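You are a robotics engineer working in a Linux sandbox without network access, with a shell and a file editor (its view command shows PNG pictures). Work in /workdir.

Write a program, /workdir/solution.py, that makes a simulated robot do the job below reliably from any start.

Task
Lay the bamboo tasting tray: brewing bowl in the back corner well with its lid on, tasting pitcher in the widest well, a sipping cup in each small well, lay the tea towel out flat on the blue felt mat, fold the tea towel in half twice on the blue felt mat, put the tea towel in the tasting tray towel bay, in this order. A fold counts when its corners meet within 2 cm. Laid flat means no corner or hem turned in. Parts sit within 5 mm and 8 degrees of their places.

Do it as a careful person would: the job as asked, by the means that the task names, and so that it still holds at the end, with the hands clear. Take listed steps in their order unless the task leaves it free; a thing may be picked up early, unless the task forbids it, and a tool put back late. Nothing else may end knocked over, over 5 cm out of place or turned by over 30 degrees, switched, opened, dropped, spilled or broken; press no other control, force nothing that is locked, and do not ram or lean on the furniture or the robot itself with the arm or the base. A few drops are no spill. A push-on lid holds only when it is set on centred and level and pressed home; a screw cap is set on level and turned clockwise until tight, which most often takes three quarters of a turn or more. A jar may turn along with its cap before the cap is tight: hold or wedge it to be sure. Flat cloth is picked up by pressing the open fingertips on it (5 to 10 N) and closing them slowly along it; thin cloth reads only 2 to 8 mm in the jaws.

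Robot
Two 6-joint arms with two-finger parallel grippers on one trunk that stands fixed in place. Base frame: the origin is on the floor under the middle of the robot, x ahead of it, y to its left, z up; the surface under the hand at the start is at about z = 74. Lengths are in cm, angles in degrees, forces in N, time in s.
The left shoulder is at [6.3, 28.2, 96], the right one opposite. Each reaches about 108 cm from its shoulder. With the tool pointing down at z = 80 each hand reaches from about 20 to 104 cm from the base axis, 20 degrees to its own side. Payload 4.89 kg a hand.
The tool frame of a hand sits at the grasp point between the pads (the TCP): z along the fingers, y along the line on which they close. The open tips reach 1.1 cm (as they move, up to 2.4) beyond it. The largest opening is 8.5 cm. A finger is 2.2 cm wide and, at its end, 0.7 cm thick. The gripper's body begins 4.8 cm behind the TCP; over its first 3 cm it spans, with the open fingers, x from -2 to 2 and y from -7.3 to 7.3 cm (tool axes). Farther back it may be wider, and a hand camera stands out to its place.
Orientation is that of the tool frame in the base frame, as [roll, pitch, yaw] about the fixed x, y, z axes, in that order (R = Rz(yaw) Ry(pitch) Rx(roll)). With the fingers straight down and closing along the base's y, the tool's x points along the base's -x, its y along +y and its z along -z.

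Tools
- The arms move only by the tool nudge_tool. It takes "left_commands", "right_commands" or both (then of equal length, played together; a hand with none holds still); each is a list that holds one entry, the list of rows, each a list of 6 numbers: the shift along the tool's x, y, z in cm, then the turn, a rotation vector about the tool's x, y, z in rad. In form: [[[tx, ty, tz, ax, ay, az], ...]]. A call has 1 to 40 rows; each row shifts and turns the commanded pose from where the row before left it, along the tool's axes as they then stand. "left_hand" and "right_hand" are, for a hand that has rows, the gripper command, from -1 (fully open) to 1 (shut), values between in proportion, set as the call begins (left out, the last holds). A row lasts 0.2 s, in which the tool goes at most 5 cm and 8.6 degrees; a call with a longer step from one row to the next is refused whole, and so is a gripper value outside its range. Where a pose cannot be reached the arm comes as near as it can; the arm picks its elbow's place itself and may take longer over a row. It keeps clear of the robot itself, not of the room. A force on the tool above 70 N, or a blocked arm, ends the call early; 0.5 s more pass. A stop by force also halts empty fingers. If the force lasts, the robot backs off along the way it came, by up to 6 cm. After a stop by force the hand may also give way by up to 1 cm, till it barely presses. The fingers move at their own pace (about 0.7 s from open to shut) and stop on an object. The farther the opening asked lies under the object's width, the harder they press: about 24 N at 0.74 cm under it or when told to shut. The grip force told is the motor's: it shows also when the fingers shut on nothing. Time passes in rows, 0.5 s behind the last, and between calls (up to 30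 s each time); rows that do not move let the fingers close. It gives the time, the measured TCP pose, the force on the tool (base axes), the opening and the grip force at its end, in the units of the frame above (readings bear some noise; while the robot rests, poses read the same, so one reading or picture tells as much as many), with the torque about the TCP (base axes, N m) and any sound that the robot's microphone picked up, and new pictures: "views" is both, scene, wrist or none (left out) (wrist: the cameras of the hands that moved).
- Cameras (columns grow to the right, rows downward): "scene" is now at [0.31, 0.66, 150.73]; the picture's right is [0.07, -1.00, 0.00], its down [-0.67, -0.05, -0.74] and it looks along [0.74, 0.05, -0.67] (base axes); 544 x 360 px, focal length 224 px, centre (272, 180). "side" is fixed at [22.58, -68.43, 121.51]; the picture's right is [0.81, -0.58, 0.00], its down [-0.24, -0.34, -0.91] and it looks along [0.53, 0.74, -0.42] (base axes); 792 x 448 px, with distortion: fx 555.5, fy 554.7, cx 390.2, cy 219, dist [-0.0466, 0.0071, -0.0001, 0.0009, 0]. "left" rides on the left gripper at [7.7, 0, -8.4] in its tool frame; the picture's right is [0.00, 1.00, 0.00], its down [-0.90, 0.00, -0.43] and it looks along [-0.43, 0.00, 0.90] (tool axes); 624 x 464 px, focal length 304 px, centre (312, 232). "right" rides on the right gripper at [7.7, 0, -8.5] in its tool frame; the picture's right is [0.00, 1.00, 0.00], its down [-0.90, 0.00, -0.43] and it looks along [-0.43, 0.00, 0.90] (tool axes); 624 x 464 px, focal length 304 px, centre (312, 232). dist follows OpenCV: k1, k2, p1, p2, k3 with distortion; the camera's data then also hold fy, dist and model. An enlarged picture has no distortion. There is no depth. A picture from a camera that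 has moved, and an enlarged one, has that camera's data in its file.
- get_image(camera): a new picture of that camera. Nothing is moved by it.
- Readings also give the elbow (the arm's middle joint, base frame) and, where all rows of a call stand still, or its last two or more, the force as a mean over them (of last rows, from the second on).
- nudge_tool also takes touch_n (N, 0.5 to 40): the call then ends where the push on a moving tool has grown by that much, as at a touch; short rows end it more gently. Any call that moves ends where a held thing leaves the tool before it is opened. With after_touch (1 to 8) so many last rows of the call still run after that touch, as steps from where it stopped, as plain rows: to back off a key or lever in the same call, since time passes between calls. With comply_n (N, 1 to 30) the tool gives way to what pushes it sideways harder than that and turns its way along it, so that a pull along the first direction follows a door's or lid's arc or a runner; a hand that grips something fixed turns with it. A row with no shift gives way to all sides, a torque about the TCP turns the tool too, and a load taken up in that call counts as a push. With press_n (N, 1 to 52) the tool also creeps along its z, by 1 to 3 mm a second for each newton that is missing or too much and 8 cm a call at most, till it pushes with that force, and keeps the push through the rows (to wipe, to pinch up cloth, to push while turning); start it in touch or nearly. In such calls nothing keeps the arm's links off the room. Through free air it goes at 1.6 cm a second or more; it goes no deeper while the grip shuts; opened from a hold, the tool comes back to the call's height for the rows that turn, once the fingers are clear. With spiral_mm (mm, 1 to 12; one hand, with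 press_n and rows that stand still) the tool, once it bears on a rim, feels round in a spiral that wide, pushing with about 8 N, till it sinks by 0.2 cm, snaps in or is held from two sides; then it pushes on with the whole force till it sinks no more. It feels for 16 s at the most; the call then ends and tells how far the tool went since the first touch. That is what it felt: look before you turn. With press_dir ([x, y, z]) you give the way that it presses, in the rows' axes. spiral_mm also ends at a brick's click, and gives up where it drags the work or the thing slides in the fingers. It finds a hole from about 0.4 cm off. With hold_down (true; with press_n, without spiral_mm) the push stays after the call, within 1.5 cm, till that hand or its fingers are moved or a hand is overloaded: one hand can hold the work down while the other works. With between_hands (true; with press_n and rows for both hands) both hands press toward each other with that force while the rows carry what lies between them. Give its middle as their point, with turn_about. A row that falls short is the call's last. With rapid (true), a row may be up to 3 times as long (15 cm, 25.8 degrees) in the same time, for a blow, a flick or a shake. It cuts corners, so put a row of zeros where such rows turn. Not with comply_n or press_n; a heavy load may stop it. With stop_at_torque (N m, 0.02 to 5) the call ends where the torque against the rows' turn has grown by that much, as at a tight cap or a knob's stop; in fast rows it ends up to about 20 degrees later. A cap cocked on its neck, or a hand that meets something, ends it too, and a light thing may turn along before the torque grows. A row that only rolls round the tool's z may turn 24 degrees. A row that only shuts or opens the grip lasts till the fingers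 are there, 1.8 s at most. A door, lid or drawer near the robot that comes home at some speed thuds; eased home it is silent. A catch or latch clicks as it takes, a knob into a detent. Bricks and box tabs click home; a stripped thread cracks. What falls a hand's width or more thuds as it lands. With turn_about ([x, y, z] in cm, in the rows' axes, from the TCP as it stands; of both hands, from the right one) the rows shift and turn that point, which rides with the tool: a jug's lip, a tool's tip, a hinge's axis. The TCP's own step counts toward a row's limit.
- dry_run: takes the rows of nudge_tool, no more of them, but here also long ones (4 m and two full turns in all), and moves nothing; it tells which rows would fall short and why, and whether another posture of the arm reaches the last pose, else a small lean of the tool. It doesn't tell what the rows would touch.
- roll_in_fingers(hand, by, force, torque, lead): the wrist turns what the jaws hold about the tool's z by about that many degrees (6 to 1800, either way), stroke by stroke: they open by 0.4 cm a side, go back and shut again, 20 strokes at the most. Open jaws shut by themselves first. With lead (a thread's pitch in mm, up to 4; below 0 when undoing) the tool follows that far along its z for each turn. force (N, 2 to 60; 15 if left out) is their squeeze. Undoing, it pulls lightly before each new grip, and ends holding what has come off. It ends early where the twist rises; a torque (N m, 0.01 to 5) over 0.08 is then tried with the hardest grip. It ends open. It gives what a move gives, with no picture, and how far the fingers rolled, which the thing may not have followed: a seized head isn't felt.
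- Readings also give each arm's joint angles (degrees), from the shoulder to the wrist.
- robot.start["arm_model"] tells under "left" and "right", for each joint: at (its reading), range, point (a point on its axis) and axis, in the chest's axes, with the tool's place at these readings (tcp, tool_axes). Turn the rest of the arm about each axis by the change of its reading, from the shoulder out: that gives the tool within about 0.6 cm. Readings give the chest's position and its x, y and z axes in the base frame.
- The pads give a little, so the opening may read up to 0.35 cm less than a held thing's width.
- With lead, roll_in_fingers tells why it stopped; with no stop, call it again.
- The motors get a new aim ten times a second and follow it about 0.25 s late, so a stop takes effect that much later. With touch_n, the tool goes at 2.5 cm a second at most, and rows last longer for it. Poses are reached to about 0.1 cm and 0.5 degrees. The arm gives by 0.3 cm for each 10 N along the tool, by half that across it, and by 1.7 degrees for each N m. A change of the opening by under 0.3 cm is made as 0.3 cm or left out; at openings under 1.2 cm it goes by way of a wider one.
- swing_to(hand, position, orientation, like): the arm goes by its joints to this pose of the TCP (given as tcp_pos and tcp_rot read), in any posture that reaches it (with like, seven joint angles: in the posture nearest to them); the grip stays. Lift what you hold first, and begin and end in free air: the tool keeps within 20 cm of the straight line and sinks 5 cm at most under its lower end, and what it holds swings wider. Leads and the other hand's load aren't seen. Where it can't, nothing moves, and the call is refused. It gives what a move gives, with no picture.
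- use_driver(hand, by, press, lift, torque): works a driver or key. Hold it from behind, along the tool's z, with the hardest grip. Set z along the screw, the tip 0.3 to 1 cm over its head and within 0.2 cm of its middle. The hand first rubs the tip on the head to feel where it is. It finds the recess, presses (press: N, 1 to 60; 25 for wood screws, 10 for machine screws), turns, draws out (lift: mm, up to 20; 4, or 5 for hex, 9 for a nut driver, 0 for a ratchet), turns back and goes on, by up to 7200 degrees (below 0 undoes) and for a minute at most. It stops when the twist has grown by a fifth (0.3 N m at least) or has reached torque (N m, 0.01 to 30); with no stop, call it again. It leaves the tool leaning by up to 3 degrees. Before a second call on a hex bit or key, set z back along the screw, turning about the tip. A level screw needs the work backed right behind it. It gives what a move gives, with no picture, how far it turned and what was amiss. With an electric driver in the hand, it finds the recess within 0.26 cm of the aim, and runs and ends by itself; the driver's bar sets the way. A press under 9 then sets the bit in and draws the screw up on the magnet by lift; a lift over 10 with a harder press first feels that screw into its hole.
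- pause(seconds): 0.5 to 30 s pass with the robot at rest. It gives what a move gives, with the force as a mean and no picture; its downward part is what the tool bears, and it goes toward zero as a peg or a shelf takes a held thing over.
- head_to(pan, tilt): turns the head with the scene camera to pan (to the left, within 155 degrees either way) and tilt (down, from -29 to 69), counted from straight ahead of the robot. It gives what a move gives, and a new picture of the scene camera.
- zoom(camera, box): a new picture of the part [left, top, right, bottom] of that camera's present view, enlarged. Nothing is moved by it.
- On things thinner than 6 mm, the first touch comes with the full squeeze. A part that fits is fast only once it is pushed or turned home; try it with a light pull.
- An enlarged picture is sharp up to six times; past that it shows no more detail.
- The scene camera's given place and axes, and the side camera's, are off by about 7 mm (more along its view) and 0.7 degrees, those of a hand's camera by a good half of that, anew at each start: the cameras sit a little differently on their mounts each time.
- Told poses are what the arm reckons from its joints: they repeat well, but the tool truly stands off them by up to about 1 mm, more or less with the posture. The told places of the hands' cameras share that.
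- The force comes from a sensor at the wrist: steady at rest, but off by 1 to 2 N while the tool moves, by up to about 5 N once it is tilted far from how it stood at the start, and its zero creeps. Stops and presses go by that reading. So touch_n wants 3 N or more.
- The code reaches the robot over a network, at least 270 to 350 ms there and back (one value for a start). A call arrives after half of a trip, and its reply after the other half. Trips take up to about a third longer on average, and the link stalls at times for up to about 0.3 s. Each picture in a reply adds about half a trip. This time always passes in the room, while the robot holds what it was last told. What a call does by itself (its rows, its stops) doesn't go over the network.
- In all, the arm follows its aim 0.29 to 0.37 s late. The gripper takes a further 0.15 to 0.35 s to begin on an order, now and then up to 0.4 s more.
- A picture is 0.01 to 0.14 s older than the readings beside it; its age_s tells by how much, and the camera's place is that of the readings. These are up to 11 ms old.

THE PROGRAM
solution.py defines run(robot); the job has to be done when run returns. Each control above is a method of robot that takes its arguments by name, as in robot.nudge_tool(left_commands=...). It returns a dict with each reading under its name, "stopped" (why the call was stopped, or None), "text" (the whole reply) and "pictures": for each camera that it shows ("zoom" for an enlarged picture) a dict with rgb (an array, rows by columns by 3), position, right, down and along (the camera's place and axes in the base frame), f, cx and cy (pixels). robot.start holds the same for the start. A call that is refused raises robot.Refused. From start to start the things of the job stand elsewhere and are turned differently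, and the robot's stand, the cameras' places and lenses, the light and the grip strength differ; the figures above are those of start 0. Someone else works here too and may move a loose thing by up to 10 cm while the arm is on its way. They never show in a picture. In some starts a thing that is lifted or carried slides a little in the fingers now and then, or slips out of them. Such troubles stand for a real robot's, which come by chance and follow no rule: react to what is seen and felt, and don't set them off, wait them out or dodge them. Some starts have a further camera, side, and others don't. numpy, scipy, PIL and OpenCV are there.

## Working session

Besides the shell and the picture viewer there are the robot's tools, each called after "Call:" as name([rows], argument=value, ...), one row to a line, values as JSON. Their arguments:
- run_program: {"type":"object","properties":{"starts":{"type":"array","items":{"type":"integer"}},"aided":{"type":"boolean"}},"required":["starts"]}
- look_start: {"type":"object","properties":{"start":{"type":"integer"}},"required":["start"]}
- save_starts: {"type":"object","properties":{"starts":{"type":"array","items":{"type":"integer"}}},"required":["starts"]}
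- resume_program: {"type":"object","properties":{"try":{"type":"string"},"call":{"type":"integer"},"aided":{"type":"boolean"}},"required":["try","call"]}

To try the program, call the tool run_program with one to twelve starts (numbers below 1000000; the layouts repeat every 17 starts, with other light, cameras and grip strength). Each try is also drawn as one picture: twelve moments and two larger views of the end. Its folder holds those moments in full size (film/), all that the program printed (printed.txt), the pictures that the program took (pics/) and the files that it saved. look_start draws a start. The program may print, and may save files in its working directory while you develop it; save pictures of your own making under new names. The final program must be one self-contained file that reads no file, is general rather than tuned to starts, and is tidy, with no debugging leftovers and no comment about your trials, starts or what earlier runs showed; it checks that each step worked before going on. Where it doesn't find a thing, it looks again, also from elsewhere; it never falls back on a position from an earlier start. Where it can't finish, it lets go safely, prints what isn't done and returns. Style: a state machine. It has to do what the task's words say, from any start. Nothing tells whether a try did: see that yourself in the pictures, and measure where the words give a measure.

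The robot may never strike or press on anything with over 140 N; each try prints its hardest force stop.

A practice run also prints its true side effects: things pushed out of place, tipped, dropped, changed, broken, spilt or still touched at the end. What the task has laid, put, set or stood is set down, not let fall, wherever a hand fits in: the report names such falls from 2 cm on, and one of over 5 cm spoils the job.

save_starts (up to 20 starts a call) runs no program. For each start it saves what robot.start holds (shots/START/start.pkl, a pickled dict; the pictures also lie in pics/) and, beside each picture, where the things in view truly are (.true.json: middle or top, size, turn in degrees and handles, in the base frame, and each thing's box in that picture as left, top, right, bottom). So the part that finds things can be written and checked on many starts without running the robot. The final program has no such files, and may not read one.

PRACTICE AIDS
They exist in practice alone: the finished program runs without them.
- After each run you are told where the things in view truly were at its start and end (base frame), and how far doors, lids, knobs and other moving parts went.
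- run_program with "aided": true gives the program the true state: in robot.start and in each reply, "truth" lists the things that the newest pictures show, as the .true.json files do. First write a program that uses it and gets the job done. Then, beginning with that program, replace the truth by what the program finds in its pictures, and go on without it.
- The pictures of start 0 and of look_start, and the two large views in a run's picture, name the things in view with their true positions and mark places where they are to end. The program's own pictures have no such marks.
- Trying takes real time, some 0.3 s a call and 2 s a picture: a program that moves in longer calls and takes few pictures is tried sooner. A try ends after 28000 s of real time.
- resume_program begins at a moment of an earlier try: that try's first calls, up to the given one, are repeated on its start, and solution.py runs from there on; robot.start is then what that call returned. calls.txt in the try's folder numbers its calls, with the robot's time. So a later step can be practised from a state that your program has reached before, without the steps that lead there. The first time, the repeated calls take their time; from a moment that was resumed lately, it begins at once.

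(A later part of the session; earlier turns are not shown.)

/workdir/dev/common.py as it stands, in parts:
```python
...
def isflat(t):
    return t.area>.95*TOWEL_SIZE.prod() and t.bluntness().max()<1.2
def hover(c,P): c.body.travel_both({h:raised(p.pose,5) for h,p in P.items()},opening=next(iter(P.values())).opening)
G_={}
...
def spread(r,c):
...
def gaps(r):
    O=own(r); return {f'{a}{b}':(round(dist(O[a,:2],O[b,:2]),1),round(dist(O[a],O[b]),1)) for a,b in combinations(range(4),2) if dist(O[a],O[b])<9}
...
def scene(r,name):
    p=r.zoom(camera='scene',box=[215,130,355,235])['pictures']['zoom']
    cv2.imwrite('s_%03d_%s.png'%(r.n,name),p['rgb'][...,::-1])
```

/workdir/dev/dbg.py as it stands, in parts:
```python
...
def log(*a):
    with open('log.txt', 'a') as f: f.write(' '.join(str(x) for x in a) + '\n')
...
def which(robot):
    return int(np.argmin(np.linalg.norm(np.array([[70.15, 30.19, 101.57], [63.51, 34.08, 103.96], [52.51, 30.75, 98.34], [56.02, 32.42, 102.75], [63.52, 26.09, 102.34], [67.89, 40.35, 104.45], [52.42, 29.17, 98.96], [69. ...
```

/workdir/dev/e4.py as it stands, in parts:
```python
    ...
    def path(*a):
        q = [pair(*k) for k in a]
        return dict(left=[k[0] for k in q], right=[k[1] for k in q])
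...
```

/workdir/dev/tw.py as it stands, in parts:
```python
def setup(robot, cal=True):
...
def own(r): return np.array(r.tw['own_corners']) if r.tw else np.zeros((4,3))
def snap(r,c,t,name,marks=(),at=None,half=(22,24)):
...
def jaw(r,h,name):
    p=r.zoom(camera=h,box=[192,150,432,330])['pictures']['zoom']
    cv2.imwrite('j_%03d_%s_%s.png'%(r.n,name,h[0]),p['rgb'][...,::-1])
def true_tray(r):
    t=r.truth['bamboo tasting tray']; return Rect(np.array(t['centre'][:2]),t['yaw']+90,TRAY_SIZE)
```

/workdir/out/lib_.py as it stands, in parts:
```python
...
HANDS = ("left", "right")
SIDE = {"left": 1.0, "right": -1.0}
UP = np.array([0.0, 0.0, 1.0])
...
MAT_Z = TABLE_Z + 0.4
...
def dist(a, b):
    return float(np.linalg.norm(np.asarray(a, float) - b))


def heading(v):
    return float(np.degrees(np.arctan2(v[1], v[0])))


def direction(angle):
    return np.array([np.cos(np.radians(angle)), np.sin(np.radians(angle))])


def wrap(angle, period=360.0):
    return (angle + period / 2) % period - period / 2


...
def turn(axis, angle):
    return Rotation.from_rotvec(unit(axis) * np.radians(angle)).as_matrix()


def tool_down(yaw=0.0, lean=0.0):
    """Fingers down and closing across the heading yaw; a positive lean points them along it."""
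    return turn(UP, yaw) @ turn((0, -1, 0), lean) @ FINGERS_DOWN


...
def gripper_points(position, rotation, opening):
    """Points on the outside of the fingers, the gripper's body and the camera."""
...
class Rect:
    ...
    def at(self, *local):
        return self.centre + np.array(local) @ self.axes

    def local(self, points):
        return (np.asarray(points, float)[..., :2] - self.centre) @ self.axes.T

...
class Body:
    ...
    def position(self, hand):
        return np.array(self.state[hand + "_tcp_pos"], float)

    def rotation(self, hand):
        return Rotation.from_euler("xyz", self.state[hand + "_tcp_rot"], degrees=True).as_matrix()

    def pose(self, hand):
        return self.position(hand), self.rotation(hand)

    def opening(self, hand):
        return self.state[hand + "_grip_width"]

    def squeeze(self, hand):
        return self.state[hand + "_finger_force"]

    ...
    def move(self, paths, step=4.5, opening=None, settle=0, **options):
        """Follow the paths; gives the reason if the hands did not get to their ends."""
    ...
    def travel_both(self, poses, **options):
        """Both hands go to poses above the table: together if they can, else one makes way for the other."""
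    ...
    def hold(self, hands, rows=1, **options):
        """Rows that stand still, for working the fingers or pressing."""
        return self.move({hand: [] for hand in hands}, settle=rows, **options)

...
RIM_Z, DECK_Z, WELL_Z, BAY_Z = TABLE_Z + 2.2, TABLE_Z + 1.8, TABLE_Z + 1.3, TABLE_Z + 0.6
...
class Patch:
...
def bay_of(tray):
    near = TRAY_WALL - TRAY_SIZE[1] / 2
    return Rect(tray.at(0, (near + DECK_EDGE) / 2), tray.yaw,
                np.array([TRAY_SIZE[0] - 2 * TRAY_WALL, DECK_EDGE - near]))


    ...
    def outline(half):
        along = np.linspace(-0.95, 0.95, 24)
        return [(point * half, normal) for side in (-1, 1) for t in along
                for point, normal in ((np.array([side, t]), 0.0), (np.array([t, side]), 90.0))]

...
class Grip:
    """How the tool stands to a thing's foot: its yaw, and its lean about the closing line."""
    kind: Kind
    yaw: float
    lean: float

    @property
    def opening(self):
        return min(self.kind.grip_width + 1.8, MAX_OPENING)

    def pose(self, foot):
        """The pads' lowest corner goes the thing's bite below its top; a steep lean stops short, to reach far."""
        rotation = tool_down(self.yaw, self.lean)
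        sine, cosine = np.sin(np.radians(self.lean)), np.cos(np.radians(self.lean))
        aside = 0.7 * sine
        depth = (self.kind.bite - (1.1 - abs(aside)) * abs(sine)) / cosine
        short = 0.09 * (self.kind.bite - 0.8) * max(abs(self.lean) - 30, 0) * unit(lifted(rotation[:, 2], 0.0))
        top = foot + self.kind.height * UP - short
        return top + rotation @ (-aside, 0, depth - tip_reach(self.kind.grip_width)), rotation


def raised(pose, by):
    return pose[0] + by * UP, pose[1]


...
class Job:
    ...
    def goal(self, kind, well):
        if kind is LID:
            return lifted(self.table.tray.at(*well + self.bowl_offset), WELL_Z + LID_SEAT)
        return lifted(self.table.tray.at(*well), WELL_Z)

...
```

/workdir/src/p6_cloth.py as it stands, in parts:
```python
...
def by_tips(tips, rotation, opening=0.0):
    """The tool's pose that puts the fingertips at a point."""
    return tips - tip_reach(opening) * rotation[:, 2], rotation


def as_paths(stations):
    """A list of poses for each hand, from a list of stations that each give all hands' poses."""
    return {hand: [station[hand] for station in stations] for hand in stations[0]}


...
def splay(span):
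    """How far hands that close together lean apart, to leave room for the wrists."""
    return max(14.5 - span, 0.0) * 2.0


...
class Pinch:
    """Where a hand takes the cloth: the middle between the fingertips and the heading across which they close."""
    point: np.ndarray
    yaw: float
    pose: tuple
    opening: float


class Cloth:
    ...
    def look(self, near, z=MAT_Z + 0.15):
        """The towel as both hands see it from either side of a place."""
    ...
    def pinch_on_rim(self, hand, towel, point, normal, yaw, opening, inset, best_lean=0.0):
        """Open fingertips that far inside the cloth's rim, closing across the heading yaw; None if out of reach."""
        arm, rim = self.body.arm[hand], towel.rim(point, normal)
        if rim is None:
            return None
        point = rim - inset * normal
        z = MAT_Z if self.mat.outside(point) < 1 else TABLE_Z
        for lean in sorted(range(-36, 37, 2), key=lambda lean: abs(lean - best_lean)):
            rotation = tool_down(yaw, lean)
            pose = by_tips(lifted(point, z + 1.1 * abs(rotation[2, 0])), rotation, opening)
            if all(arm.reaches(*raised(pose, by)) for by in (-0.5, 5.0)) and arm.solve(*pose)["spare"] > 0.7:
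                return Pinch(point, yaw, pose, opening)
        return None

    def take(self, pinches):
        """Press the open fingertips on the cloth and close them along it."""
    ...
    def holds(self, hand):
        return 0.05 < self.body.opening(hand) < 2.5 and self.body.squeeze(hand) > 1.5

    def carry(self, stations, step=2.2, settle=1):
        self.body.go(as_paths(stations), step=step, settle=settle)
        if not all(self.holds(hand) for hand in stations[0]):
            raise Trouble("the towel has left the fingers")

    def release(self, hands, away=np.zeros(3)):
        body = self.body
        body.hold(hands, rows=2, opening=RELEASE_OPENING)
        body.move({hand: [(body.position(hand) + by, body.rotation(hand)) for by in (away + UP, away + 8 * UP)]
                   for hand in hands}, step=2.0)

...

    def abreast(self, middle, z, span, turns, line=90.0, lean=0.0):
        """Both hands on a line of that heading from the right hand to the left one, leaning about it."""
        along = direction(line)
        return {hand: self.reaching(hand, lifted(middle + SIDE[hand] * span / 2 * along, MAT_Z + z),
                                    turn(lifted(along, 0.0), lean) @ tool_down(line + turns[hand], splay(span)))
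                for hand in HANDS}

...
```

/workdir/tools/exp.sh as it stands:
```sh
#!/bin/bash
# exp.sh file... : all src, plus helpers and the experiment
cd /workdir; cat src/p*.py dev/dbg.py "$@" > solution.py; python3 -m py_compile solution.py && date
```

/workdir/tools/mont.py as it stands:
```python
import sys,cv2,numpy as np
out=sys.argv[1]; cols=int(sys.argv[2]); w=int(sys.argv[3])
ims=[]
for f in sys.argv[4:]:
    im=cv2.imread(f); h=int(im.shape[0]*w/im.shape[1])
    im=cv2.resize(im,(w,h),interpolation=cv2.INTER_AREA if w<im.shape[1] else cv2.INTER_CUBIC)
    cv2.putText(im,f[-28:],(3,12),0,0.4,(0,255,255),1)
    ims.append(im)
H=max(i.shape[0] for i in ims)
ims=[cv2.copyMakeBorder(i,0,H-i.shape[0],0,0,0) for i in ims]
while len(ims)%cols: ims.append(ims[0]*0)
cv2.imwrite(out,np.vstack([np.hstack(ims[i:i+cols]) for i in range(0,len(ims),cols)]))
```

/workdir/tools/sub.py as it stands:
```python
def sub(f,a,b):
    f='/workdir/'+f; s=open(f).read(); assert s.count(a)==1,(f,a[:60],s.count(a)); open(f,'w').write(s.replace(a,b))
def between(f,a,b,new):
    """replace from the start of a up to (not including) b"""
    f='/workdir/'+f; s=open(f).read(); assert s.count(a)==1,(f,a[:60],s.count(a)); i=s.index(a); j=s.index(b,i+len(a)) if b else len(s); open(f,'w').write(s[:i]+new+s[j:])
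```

```bash
cd /workdir; python3 tools/mont.py out/m.png 4 400 runs/022_start0/s_057_f0laid.png runs/022_start0/v_062_fold0.png runs/022_start4/s_*f0laid.png runs/022_start4/v_*fold0.png runs/022_start4/s_*f1hang.png runs/022_start4/s_*f1laid.png runs/022_start4/v_*fold1.png runs/022_start8/v_*fold1.png; for i in 0 1 2 3 4 5 6 7 8 9 10 11; do grep -E "VARIANT|LOOK.*fold0|LOOK.*it" runs/022_start$i/log.txt | tail -3| cut -c1-260; done
```

```text
LOOK 27 it0 area 281 [ 75.23 -30.23] 23.2 [18.3  20.77] [14.7  12.69 20.29 14.48] [0.53 0.75 0.35 0.52] True own [[80.0, -33.5, 74.1], [85.5, -37.3, 74.1], [72.6, -39.1, 74.1], [66.9, -22.2, 74.7]] 0.37 78.1
LOOK 46 it1 area 802 [79.95 -6.35] 0.7 [30.12 27.23] [26.77 29.28 25.73 28.89] [0.31 0.25 0.36 0.32] True own [[94.6, 7.6, 74.5], [94.8, -19.7, 74.5], [65.4, -19.7, 74.5], [65.1, 6.5, 74.7]] 0.99 75.3
LOOK 62 fold0 area 396 [78.87 -6.46] -17.7 [28.22 14.56] [13.83 27.06 13.07 27.57] [0.25 0.2  0.22 0.63] True own [[63.5, -7.9, 74.5], [89.8, -16.6, 74.5], [89.9, -17.3, 74.6], [64.2, -8.9, 74.8]] 0.51 75.9
LOOK 27 it0 area 276 [ 75.27 -30.25] 23.4 [18.15 20.66] [14.6  12.67 20.48 14.11] [0.32 0.76 0.35 0.43] True own [[80.0, -33.5, 74.1], [85.5, -37.3, 74.1], [72.6, -39.1, 74.1], [66.9, -22.2, 74.7]] 0.37 78.1
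LOOK 48 it1 area 789 [79.82 -6.01] 3.6 [29.9  27.28] [26.94 28.37 24.95 29.04] [0.3  0.05 0.47 0.21] True own [[93.3, 8.6, 74.7], [95.3, -18.8, 74.5], [65.8, -20.2, 74.5], [64.9, 5.6, 74.5]] 0.98 75.6
LOOK 64 fold0 area 393 [79.22 -6.57] -17.9 [27.78 14.49] [13.83 27.32 13.15 27.24] [0.31 0.34 0.3  0.1 ] True own [[63.8, -8.5, 74.5], [90.2, -16.8, 74.5], [90.1, -17.4, 74.6], [64.2, -8.8, 74.8]] 0.51 75.8
LOOK 62 it1 area 434 [67.44 -7.36] 43.3 [27.08 27.57] [27.1  31.18  5.77 26.67] [0.25 0.8  0.61 0.5 ] True own [[86.8, -8.1, 75.0], [66.2, -25.3, 76.2], [82.0, -8.4, 74.6], [65.6, 10.7, 77.2]] 0.54 77.3
LOOK 80 it2 area 793 [77.95 -5.34] 0.6 [29.7  27.51] [27.18 28.48 25.4  28.66] [0.22 0.29 0.26 0.3 ] True own [[64.4, 7.6, 75.6], [63.7, -19.3, 74.5], [92.9, -19.2, 74.6], [92.6, 8.7, 74.5]] 0.99 76.1
LOOK 94 fold0 area 405 [79.24 -6.21] -18.3 [27.77 14.76] [13.6  27.26 14.34 27.36] [0.37 0.28 0.36 0.17] True own [[64.3, -8.3, 75.9], [90.3, -17.1, 74.7], [90.2, -17.2, 74.5], [63.7, -8.7, 74.5]] 0.51 76.2
LOOK 27 it0 area 280 [ 75.27 -30.1 ] 23.4 [18.24 20.82] [14.57 12.8  20.49 14.53] [0.51 0.39 0.24 0.62] True own [[80.0, -33.5, 74.1], [85.5, -37.3, 74.1], [72.6, -39.1, 74.1], [66.9, -22.2, 74.7]] 0.37 78.1
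LOOK 46 it1 area 806 [79.95 -6.56] 1.4 [30.08 27.41] [26.51 29.28 25.94 29.06] [0.33 0.36 0.37 0.26] True own [[94.4, 7.2, 74.5], [94.8, -19.9, 74.5], [65.4, -20.1, 74.5], [64.9, 6.2, 74.7]] 0.99 75.7
LOOK 62 fold0 area 402 [79.05 -6.45] -17.8 [27.88 14.84] [14.1  27.06 13.61 27.42] [0.3  0.33 0.26 0.33] True own [[63.8, -8.5, 74.9], [90.1, -16.8, 74.5], [90.0, -17.5, 74.5], [64.1, -8.9, 75.0]] 0.51 75.7
LOOK 27 it0 area 278 [ 75.41 -30.03] 23.6 [18.2  20.82] [14.25 12.99 20.52 14.59] [0.63 0.39 0.23 0.61] True own [[80.0, -33.5, 74.1], [85.5, -37.3, 74.1], [72.6, -39.1, 74.1], [66.9, -22.2, 74.7]] 0.37 78.1
LOOK 48 it1 area 792 [79.64 -6.11] 3.7 [30.03 27.35] [26.95 27.51 25.73 28.87] [0.3  0.13 0.46 0.29] True own [[93.5, 8.4, 74.5], [95.1, -18.9, 74.5], [65.7, -20.3, 74.5], [65.1, 6.1, 75.0]] 0.98 76.1
LOOK 64 fold0 area 404 [79.32 -6.21] -17.1 [28.07 14.84] [14.12 27.09 13.34 27.71] [0.23 0.25 0.37 0.32] True own [[63.9, -8.1, 74.5], [90.2, -16.6, 74.5], [90.6, -17.2, 74.7], [64.3, -8.7, 74.7]] 0.51 75.9
LOOK 46 it1 area 716 [80.52 -6.41] 0.8 [29.77 25.55] [23.99 29.33 23.79 28.58] [0.49 0.11 0.19 0.69] True own [[95.2, 6.5, 74.5], [94.5, -15.5, 74.5], [69.1, -19.5, 75.1], [65.4, 6.1, 74.6]] 0.9 77.1
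LOOK 61 it2 area 787 [78.36 -5.74] -0.4 [27.37 29.61] [28.63 26.63 28.22 25.5 ] [0.36 0.46 0.18 0.36] True own [[65.1, 8.8, 74.5], [92.0, 8.6, 74.5], [91.5, -20.5, 74.5], [65.3, -20.0, 74.5]] 0.98 75.8
LOOK 77 fold0 area 406 [79.34 -5.83] -18.6 [29.85 13.91] [12.81 29.55 13.13 28.9 ] [0.34 0.28 0.36 0.39] True own [[63.3, -7.3, 74.6], [63.4, -7.5, 74.5], [91.2, -16.5, 74.5], [91.2, -16.6, 74.6]] 0.51 75.6
LOOK 46 it1 area 728 [79.79 -4.91] 7.2 [30.79 26.62] [23.12 29.02 26.22 29.14] [1.03 0.21 0.18 0.6 ] True own [[93.5, 9.1, 74.5], [95.0, -15.1, 74.6], [67.6, -20.0, 74.5], [64.0, 6.4, 74.5]] 0.91 77.1
LOOK 62 it2 area 776 [78.66 -5.56] -0.3 [26.52 29.73] [29.1  25.54 28.15 25.86] [0.36 0.26 0.25 0.19] True own [[66.4, 8.7, 74.5], [91.8, 8.9, 74.5], [91.5, -20.3, 74.6], [65.2, -20.3, 74.5]] 0.95 75.8
LOOK 78 fold0 area 389 [79.16 -5.21] -19.2 [29.9  13.45] [12.36 29.36 12.55 29.08] [0.23 0.13 0.11 0.29] True own [[63.1, -6.1, 74.5], [63.4, -5.8, 74.5], [91.5, -15.1, 74.5], [91.1, -16.2, 74.5]] 0.51 76.2
LOOK 27 it0 area 278 [ 75.26 -30.21] 23.4 [18.26 20.78] [14.33 12.94 20.7  14.32] [0.53 0.66 0.26 0.45] True own [[80.0, -33.5, 74.1], [85.5, -37.3, 74.1], [72.6, -39.1, 74.1], [66.9, -22.2, 74.7]] 0.37 78.1
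LOOK 46 it1 area 802 [79.41 -5.92] 3.4 [30.03 27.39] [26.76 29.04 26.05 29.13] [0.35 0.13 0.3  0.24] True own [[93.3, 8.8, 74.6], [95.0, -18.7, 74.5], [65.6, -19.9, 74.5], [63.8, 6.4, 74.5]] 0.99 75.4
LOOK 65 fold0 area 395 [78.52 -6.32] -18.8 [28.24 14.63] [13.54 26.24 13.91 26.93] [0.29 0.28 0.22 0.43] True own [[63.3, -7.0, 74.5], [89.3, -16.4, 74.5], [89.7, -17.1, 74.7], [63.7, -8.8, 74.7]] 0.51 75.9
LOOK 27 it0 area 279 [ 75.32 -30.25] 23.4 [18.24 20.82] [14.54 12.8  20.37 14.52] [0.46 0.84 0.35 0.58] True own [[80.0, -33.5, 74.1], [85.5, -37.3, 74.1], [72.6, -39.1, 74.1], [66.9, -22.2, 74.7]] 0.37 78.1
LOOK 46 it1 area 798 [79.94 -5.98] 3.1 [29.92 27.46] [27.14 29.03 25.6  28.85] [0.37 0.18 0.31 0.26] True own [[93.6, 8.6, 74.5], [95.3, -18.9, 74.5], [65.9, -19.9, 74.5], [64.2, 6.1, 74.5]] 0.99 75.5
LOOK 62 fold0 area 396 [78.77 -5.5 ] -20.8 [27.72 14.94] [13.88 26.1  13.86 27.28] [0.27 0.16 0.2  0.28] True own [[63.4, -6.7, 74.5], [89.3, -16.3, 74.5], [89.2, -16.7, 74.6], [63.5, -7.1, 74.6]] 0.5 75.6
LOOK 46 it1 area 726 [80.35 -5.73] 1.4 [31.06 25.64] [23.4  29.37 24.2  30.31] [1.15 0.03 0.15 0.09] True own [[94.8, 7.2, 74.5], [94.7, -17.3, 74.5], [65.7, -18.0, 74.5], [65.0, 6.6, 74.5]] 0.91 77.1
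LOOK 61 it2 area 779 [78.55 -5.51] -0.1 [26.47 29.87] [28.9  25.8  28.76 25.89] [0.21 0.32 0.33 0.27] True own [[65.6, 9.0, 74.6], [91.9, 8.8, 74.5], [91.6, -20.5, 74.7], [65.2, -20.3, 74.5]] 0.96 75.8
LOOK 77 fold0 area 387 [80.05 -4.96] -20.1 [31.13 13.23] [11.71 29.2  12.12 29.22] [0.23 0.18 0.21 0.23] True own [[63.5, -5.4, 74.5], [65.1, -6.4, 74.5], [94.2, -12.4, 74.5], [90.9, -16.2, 74.5]] 0.51 77.1
LOOK 46 it1 area 725 [79.9  -4.69] 3.7 [30.71 25.64] [24.92 28.78 23.72 29.35] [1.76 0.27 0.3  0.46] True own [[93.0, 9.2, 74.5], [94.5, -16.6, 74.5], [65.9, -15.0, 74.5], [63.7, 6.4, 74.8]] 0.9 77.1
LOOK 63 it2 area 772 [78.68 -5.58] -0.7 [26.53 29.73] [29.08 25.57 28.45 25.78] [0.3  0.32 0.38 0.22] True own [[65.7, 8.9, 74.5], [91.8, 9.0, 74.5], [91.4, -20.5, 74.5], [65.1, -20.0, 74.5]] 0.95 75.8
LOOK 77 fold0 area 386 [78.86 -5.53] -19.5 [29.99 13.21] [12.54 29.32 11.83 29.22] [0.26 0.22 0.19 0.32] True own [[63.0, -6.0, 74.5], [63.2, -5.7, 74.5], [91.0, -15.8, 74.8], [90.7, -16.7, 74.5]] 0.5 76.1
LOOK 27 it0 area 277 [ 75.17 -30.2 ] 23.4 [18.23 20.78] [14.58 12.71 20.46 14.49] [0.48 0.69 0.33 0.61] True own [[80.0, -33.5, 74.1], [85.5, -37.3, 74.1], [72.6, -39.1, 74.1], [66.9, -22.2, 74.7]] 0.37 78.1
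LOOK 46 it1 area 797 [79.49 -5.75] 3.6 [30.18 27.39] [26.86 27.7  25.61 28.92] [0.4  0.32 0.34 0.2 ] True own [[93.3, 8.9, 74.5], [94.9, -18.2, 74.5], [65.6, -19.8, 74.5], [65.1, 6.1, 74.5]] 0.98 75.7
LOOK 64 fold0 area 404 [78.96 -6.32] -16.5 [28.11 14.9 ] [14.08 27.02 13.11 27.69] [0.25 0.38 0.37 0.43] True own [[63.8, -8.3, 75.0], [89.8, -16.9, 74.8], [90.3, -17.1, 75.0], [64.8, -8.9, 74.5]] 0.51 75.8
```

View /workdir/out/m.png

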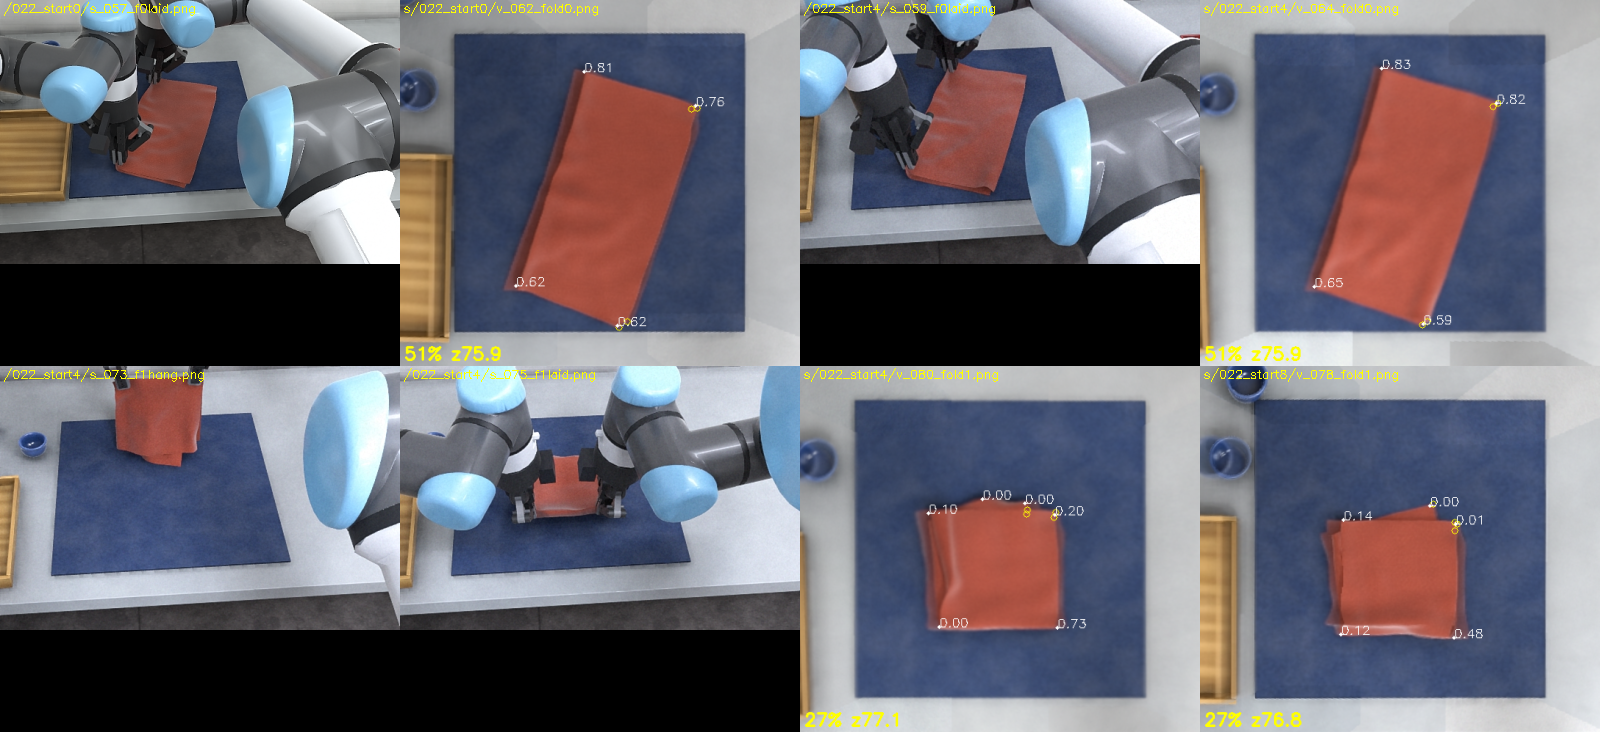

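```bash
cd /workdir
python3 - <<'E'
import sys; sys.path.insert(0,'tools')
from sub import *
sub('src/p6_cloth.py','''    pose: tuple
    opening: float
''','''    lean: float
    pose: tuple
    opening: float
''')
sub('src/p6_cloth.py','return Pinch(point, yaw, pose, opening)','return Pinch(point, yaw, lean, pose, opening)')
sub('src/p6_cloth.py','def abreast(self, middle, z, span, turns, line=90.0, lean=0.0):','def abreast(self, middle, z, span, turns, line=90.0, lean=0.0, splays=None):')
sub('src/p6_cloth.py','tool_down(line + turns[hand], splay(span)))','tool_down(line + turns[hand], splays[hand] if splays else splay(span)))')
E
cat > dev/e15.py <<'E'
def let_out(c,hands,op=2.6):
    b=c.body; b.hold(hands,rows=2,opening=op)
    b.move({h:[(b.position(h)-3*b.rotation(h)[:,2],b.rotation(h)),(b.position(h)-3*b.rotation(h)[:,2]+5*UP,b.rotation(h))] for h in hands},step=1.5)
def tips(c): return {h:c.tips(h) for h in HANDS}
def jaws(r,name,hands=HANDS):
    for h in hands: jaw(r,h,name)
def drape(c,ends,turns,splays,drop,goal,line,way,floor=MAT_Z,drag=5,lean=15,height=1.3):
    left,right=(ends[h] for h in HANDS)
    middle,span,start=(left+right)[:2]/2,dist(left[:2],right[:2])-0.2,heading(left-right)
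    ahead,top=way*direction(line-90),floor-MAT_Z+drop+2.5
    above=goal-(drop+drag)*ahead
    A=lambda m,z,l,ln=0.: c.abreast(m,z,span,turns,l,ln,splays)
    S=[A(middle,z,start) for z in (max(e[2] for e in ends.values())-MAT_Z+1,top)]
    S+=[A(middle+s*(above-middle),top,start+s*wrap(line-start)) for s in (.25,.5,.75,1.)]
    return S+[A(goal-back*ahead,floor-MAT_Z+z,line,way*s*lean) for back,z,s in ((drop+drag-4,drop-1.,0.),(3.5,3.5,1.),(0.,height,1.))]
def lay(r,c,S,name,pics=True):
    c.carry(S[:6],step=2.2); scene(r,name+'hang'); log('HANG',own(r).tolist(),r.tw['top_z'],list(tips(c).values()))
    c.carry(S[6:],step=1.2); r.get_image(camera='right'); log('LAID',own(r).tolist(),gaps(r),list(tips(c).values()))
    E={h:c.body.pose(h) for h in HANDS}; let_out(c,HANDS)
    if pics: jaws(r,name+'out')
    return E
def fold_pinches(c,t,turns,op,shift,insets,leans):
    q=np.roll(t.quad,-1,0); ends={'left':q[:2].mean(0),'right':q[2:].mean(0)}; line=heading(ends['left']-ends['right'])
    return {h:c.pinch_on_rim(h,t,e+shift*direction(line-90),SIDE[h]*direction(line),line+turns[h],op,insets[h],leans[h]) for h,e in ends.items()}
def grab(c,name): b=c.body; log('GRAB',name,[(b.opening(h),b.squeeze(h)) for h in HANDS],list(tips(c).values()))
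def run2(robot):
    v=which(robot); r,j,b,c=setup(robot); G_.update(r=r,c=c); r.head_to(pan=-4,tilt=44)
    delta=[.7,1.2][v%2]; ln=[12,26][v//2%2]; op=[3.6,4.4,5.2][v//4]; th=[15,30,45][v%3]
    log("VARIANT delta",delta,'lean',ln,'op',op,'th',th)
    t=spread(r,c)
    if not isflat(t): return
    T={'left':180,'right':180}; P=fold_pinches(c,t,T,4.,-(delta+.5)/2,{h:1.6 for h in HANDS},{h:0 for h in HANDS}); hover(c,P); c.take(P); grab(c,'f0')
    lay(r,c,drape(c,tips(c),T,None,12.8,c.mat.centre+(2,5),162,1),'f0',False)
    t=c.look(c.mat.centre); snap(r,c,t,'fold0'); log('GAPS0',gaps(r))
    T={'left':180,'right':0}; L={'left':8,'right':ln}
    P=fold_pinches(c,t,T,op,0.2,{'left':1.3,'right':.35+1.1*np.cos(np.radians(ln))},L); hover(c,P); jaw(r,'right','f1hover'); c.take(P); grab(c,'f1'); jaws(r,'f1grab')
    ends=tips(c); span=dist(ends['left'][:2],ends['right'][:2])-.2; goal=c.mat.centre+(-8,0)
    E=lay(r,c,drape(c,ends,T,L,13.7-op/2,goal,90,-1),'f1')
    t=c.look(c.mat.centre); snap(r,c,t,'fold1'); log('GAPS1',gaps(r))
    # regrip the spine
    edge=np.percentile(t.outline[np.abs(t.outline[:,1]-goal[1])<6,0],15); log('EDGE',edge,goal)
    o=4.5; s,k=np.sin(np.radians(th)),np.cos(np.radians(th))
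    def poses(x,z):
        out={}
        for h in HANDS:
            rot=turn((0,1,0),-th)@tool_down(90+T[h],L[h]); pose=by_tips(np.array([x,goal[1]+SIDE[h]*span/2,0.]),rot,o)
            out[h]=raised(pose,MAT_Z+z-gripper_points(*pose,o)[:,2].min())
        return out
    x0=edge-.5+o/2*k
    b.travel_both({h:(p[0]-5*p[1][:,2]+2*UP,p[1]) for h,p in poses(x0,0).items()},opening=o)
    b.move(as_paths([poses(x0,.6),poses(x0,.05),poses(x0+1.2,.05)]),step=.5,touch_n=5); jaws(r,'scoop')
    b.hold(HANDS,rows=2,opening=0.); grab(c,'bay'); jaws(r,'baygrab')
    if not all(c.holds(h) for h in HANDS): c.release(HANDS); return
    bay=bay_of(true_tray(r))
    lay(r,c,drape(c,tips(c),T,L,12.5,bay.at(-6.5,0),bay.yaw+90,-1,BAY_Z+.2,drag=3,height=1.8),'bay',False)
    t=c.look(bay.centre,BAY_Z+.5); snap(r,c,t,'bay',at=bay.centre); log('GAPS2',gaps(r),bay.local(own(r)).round(1).tolist())
E
tools/exp.sh dev/tw.py dev/common.py dev/e15.py
```

```text
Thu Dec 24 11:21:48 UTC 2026
```

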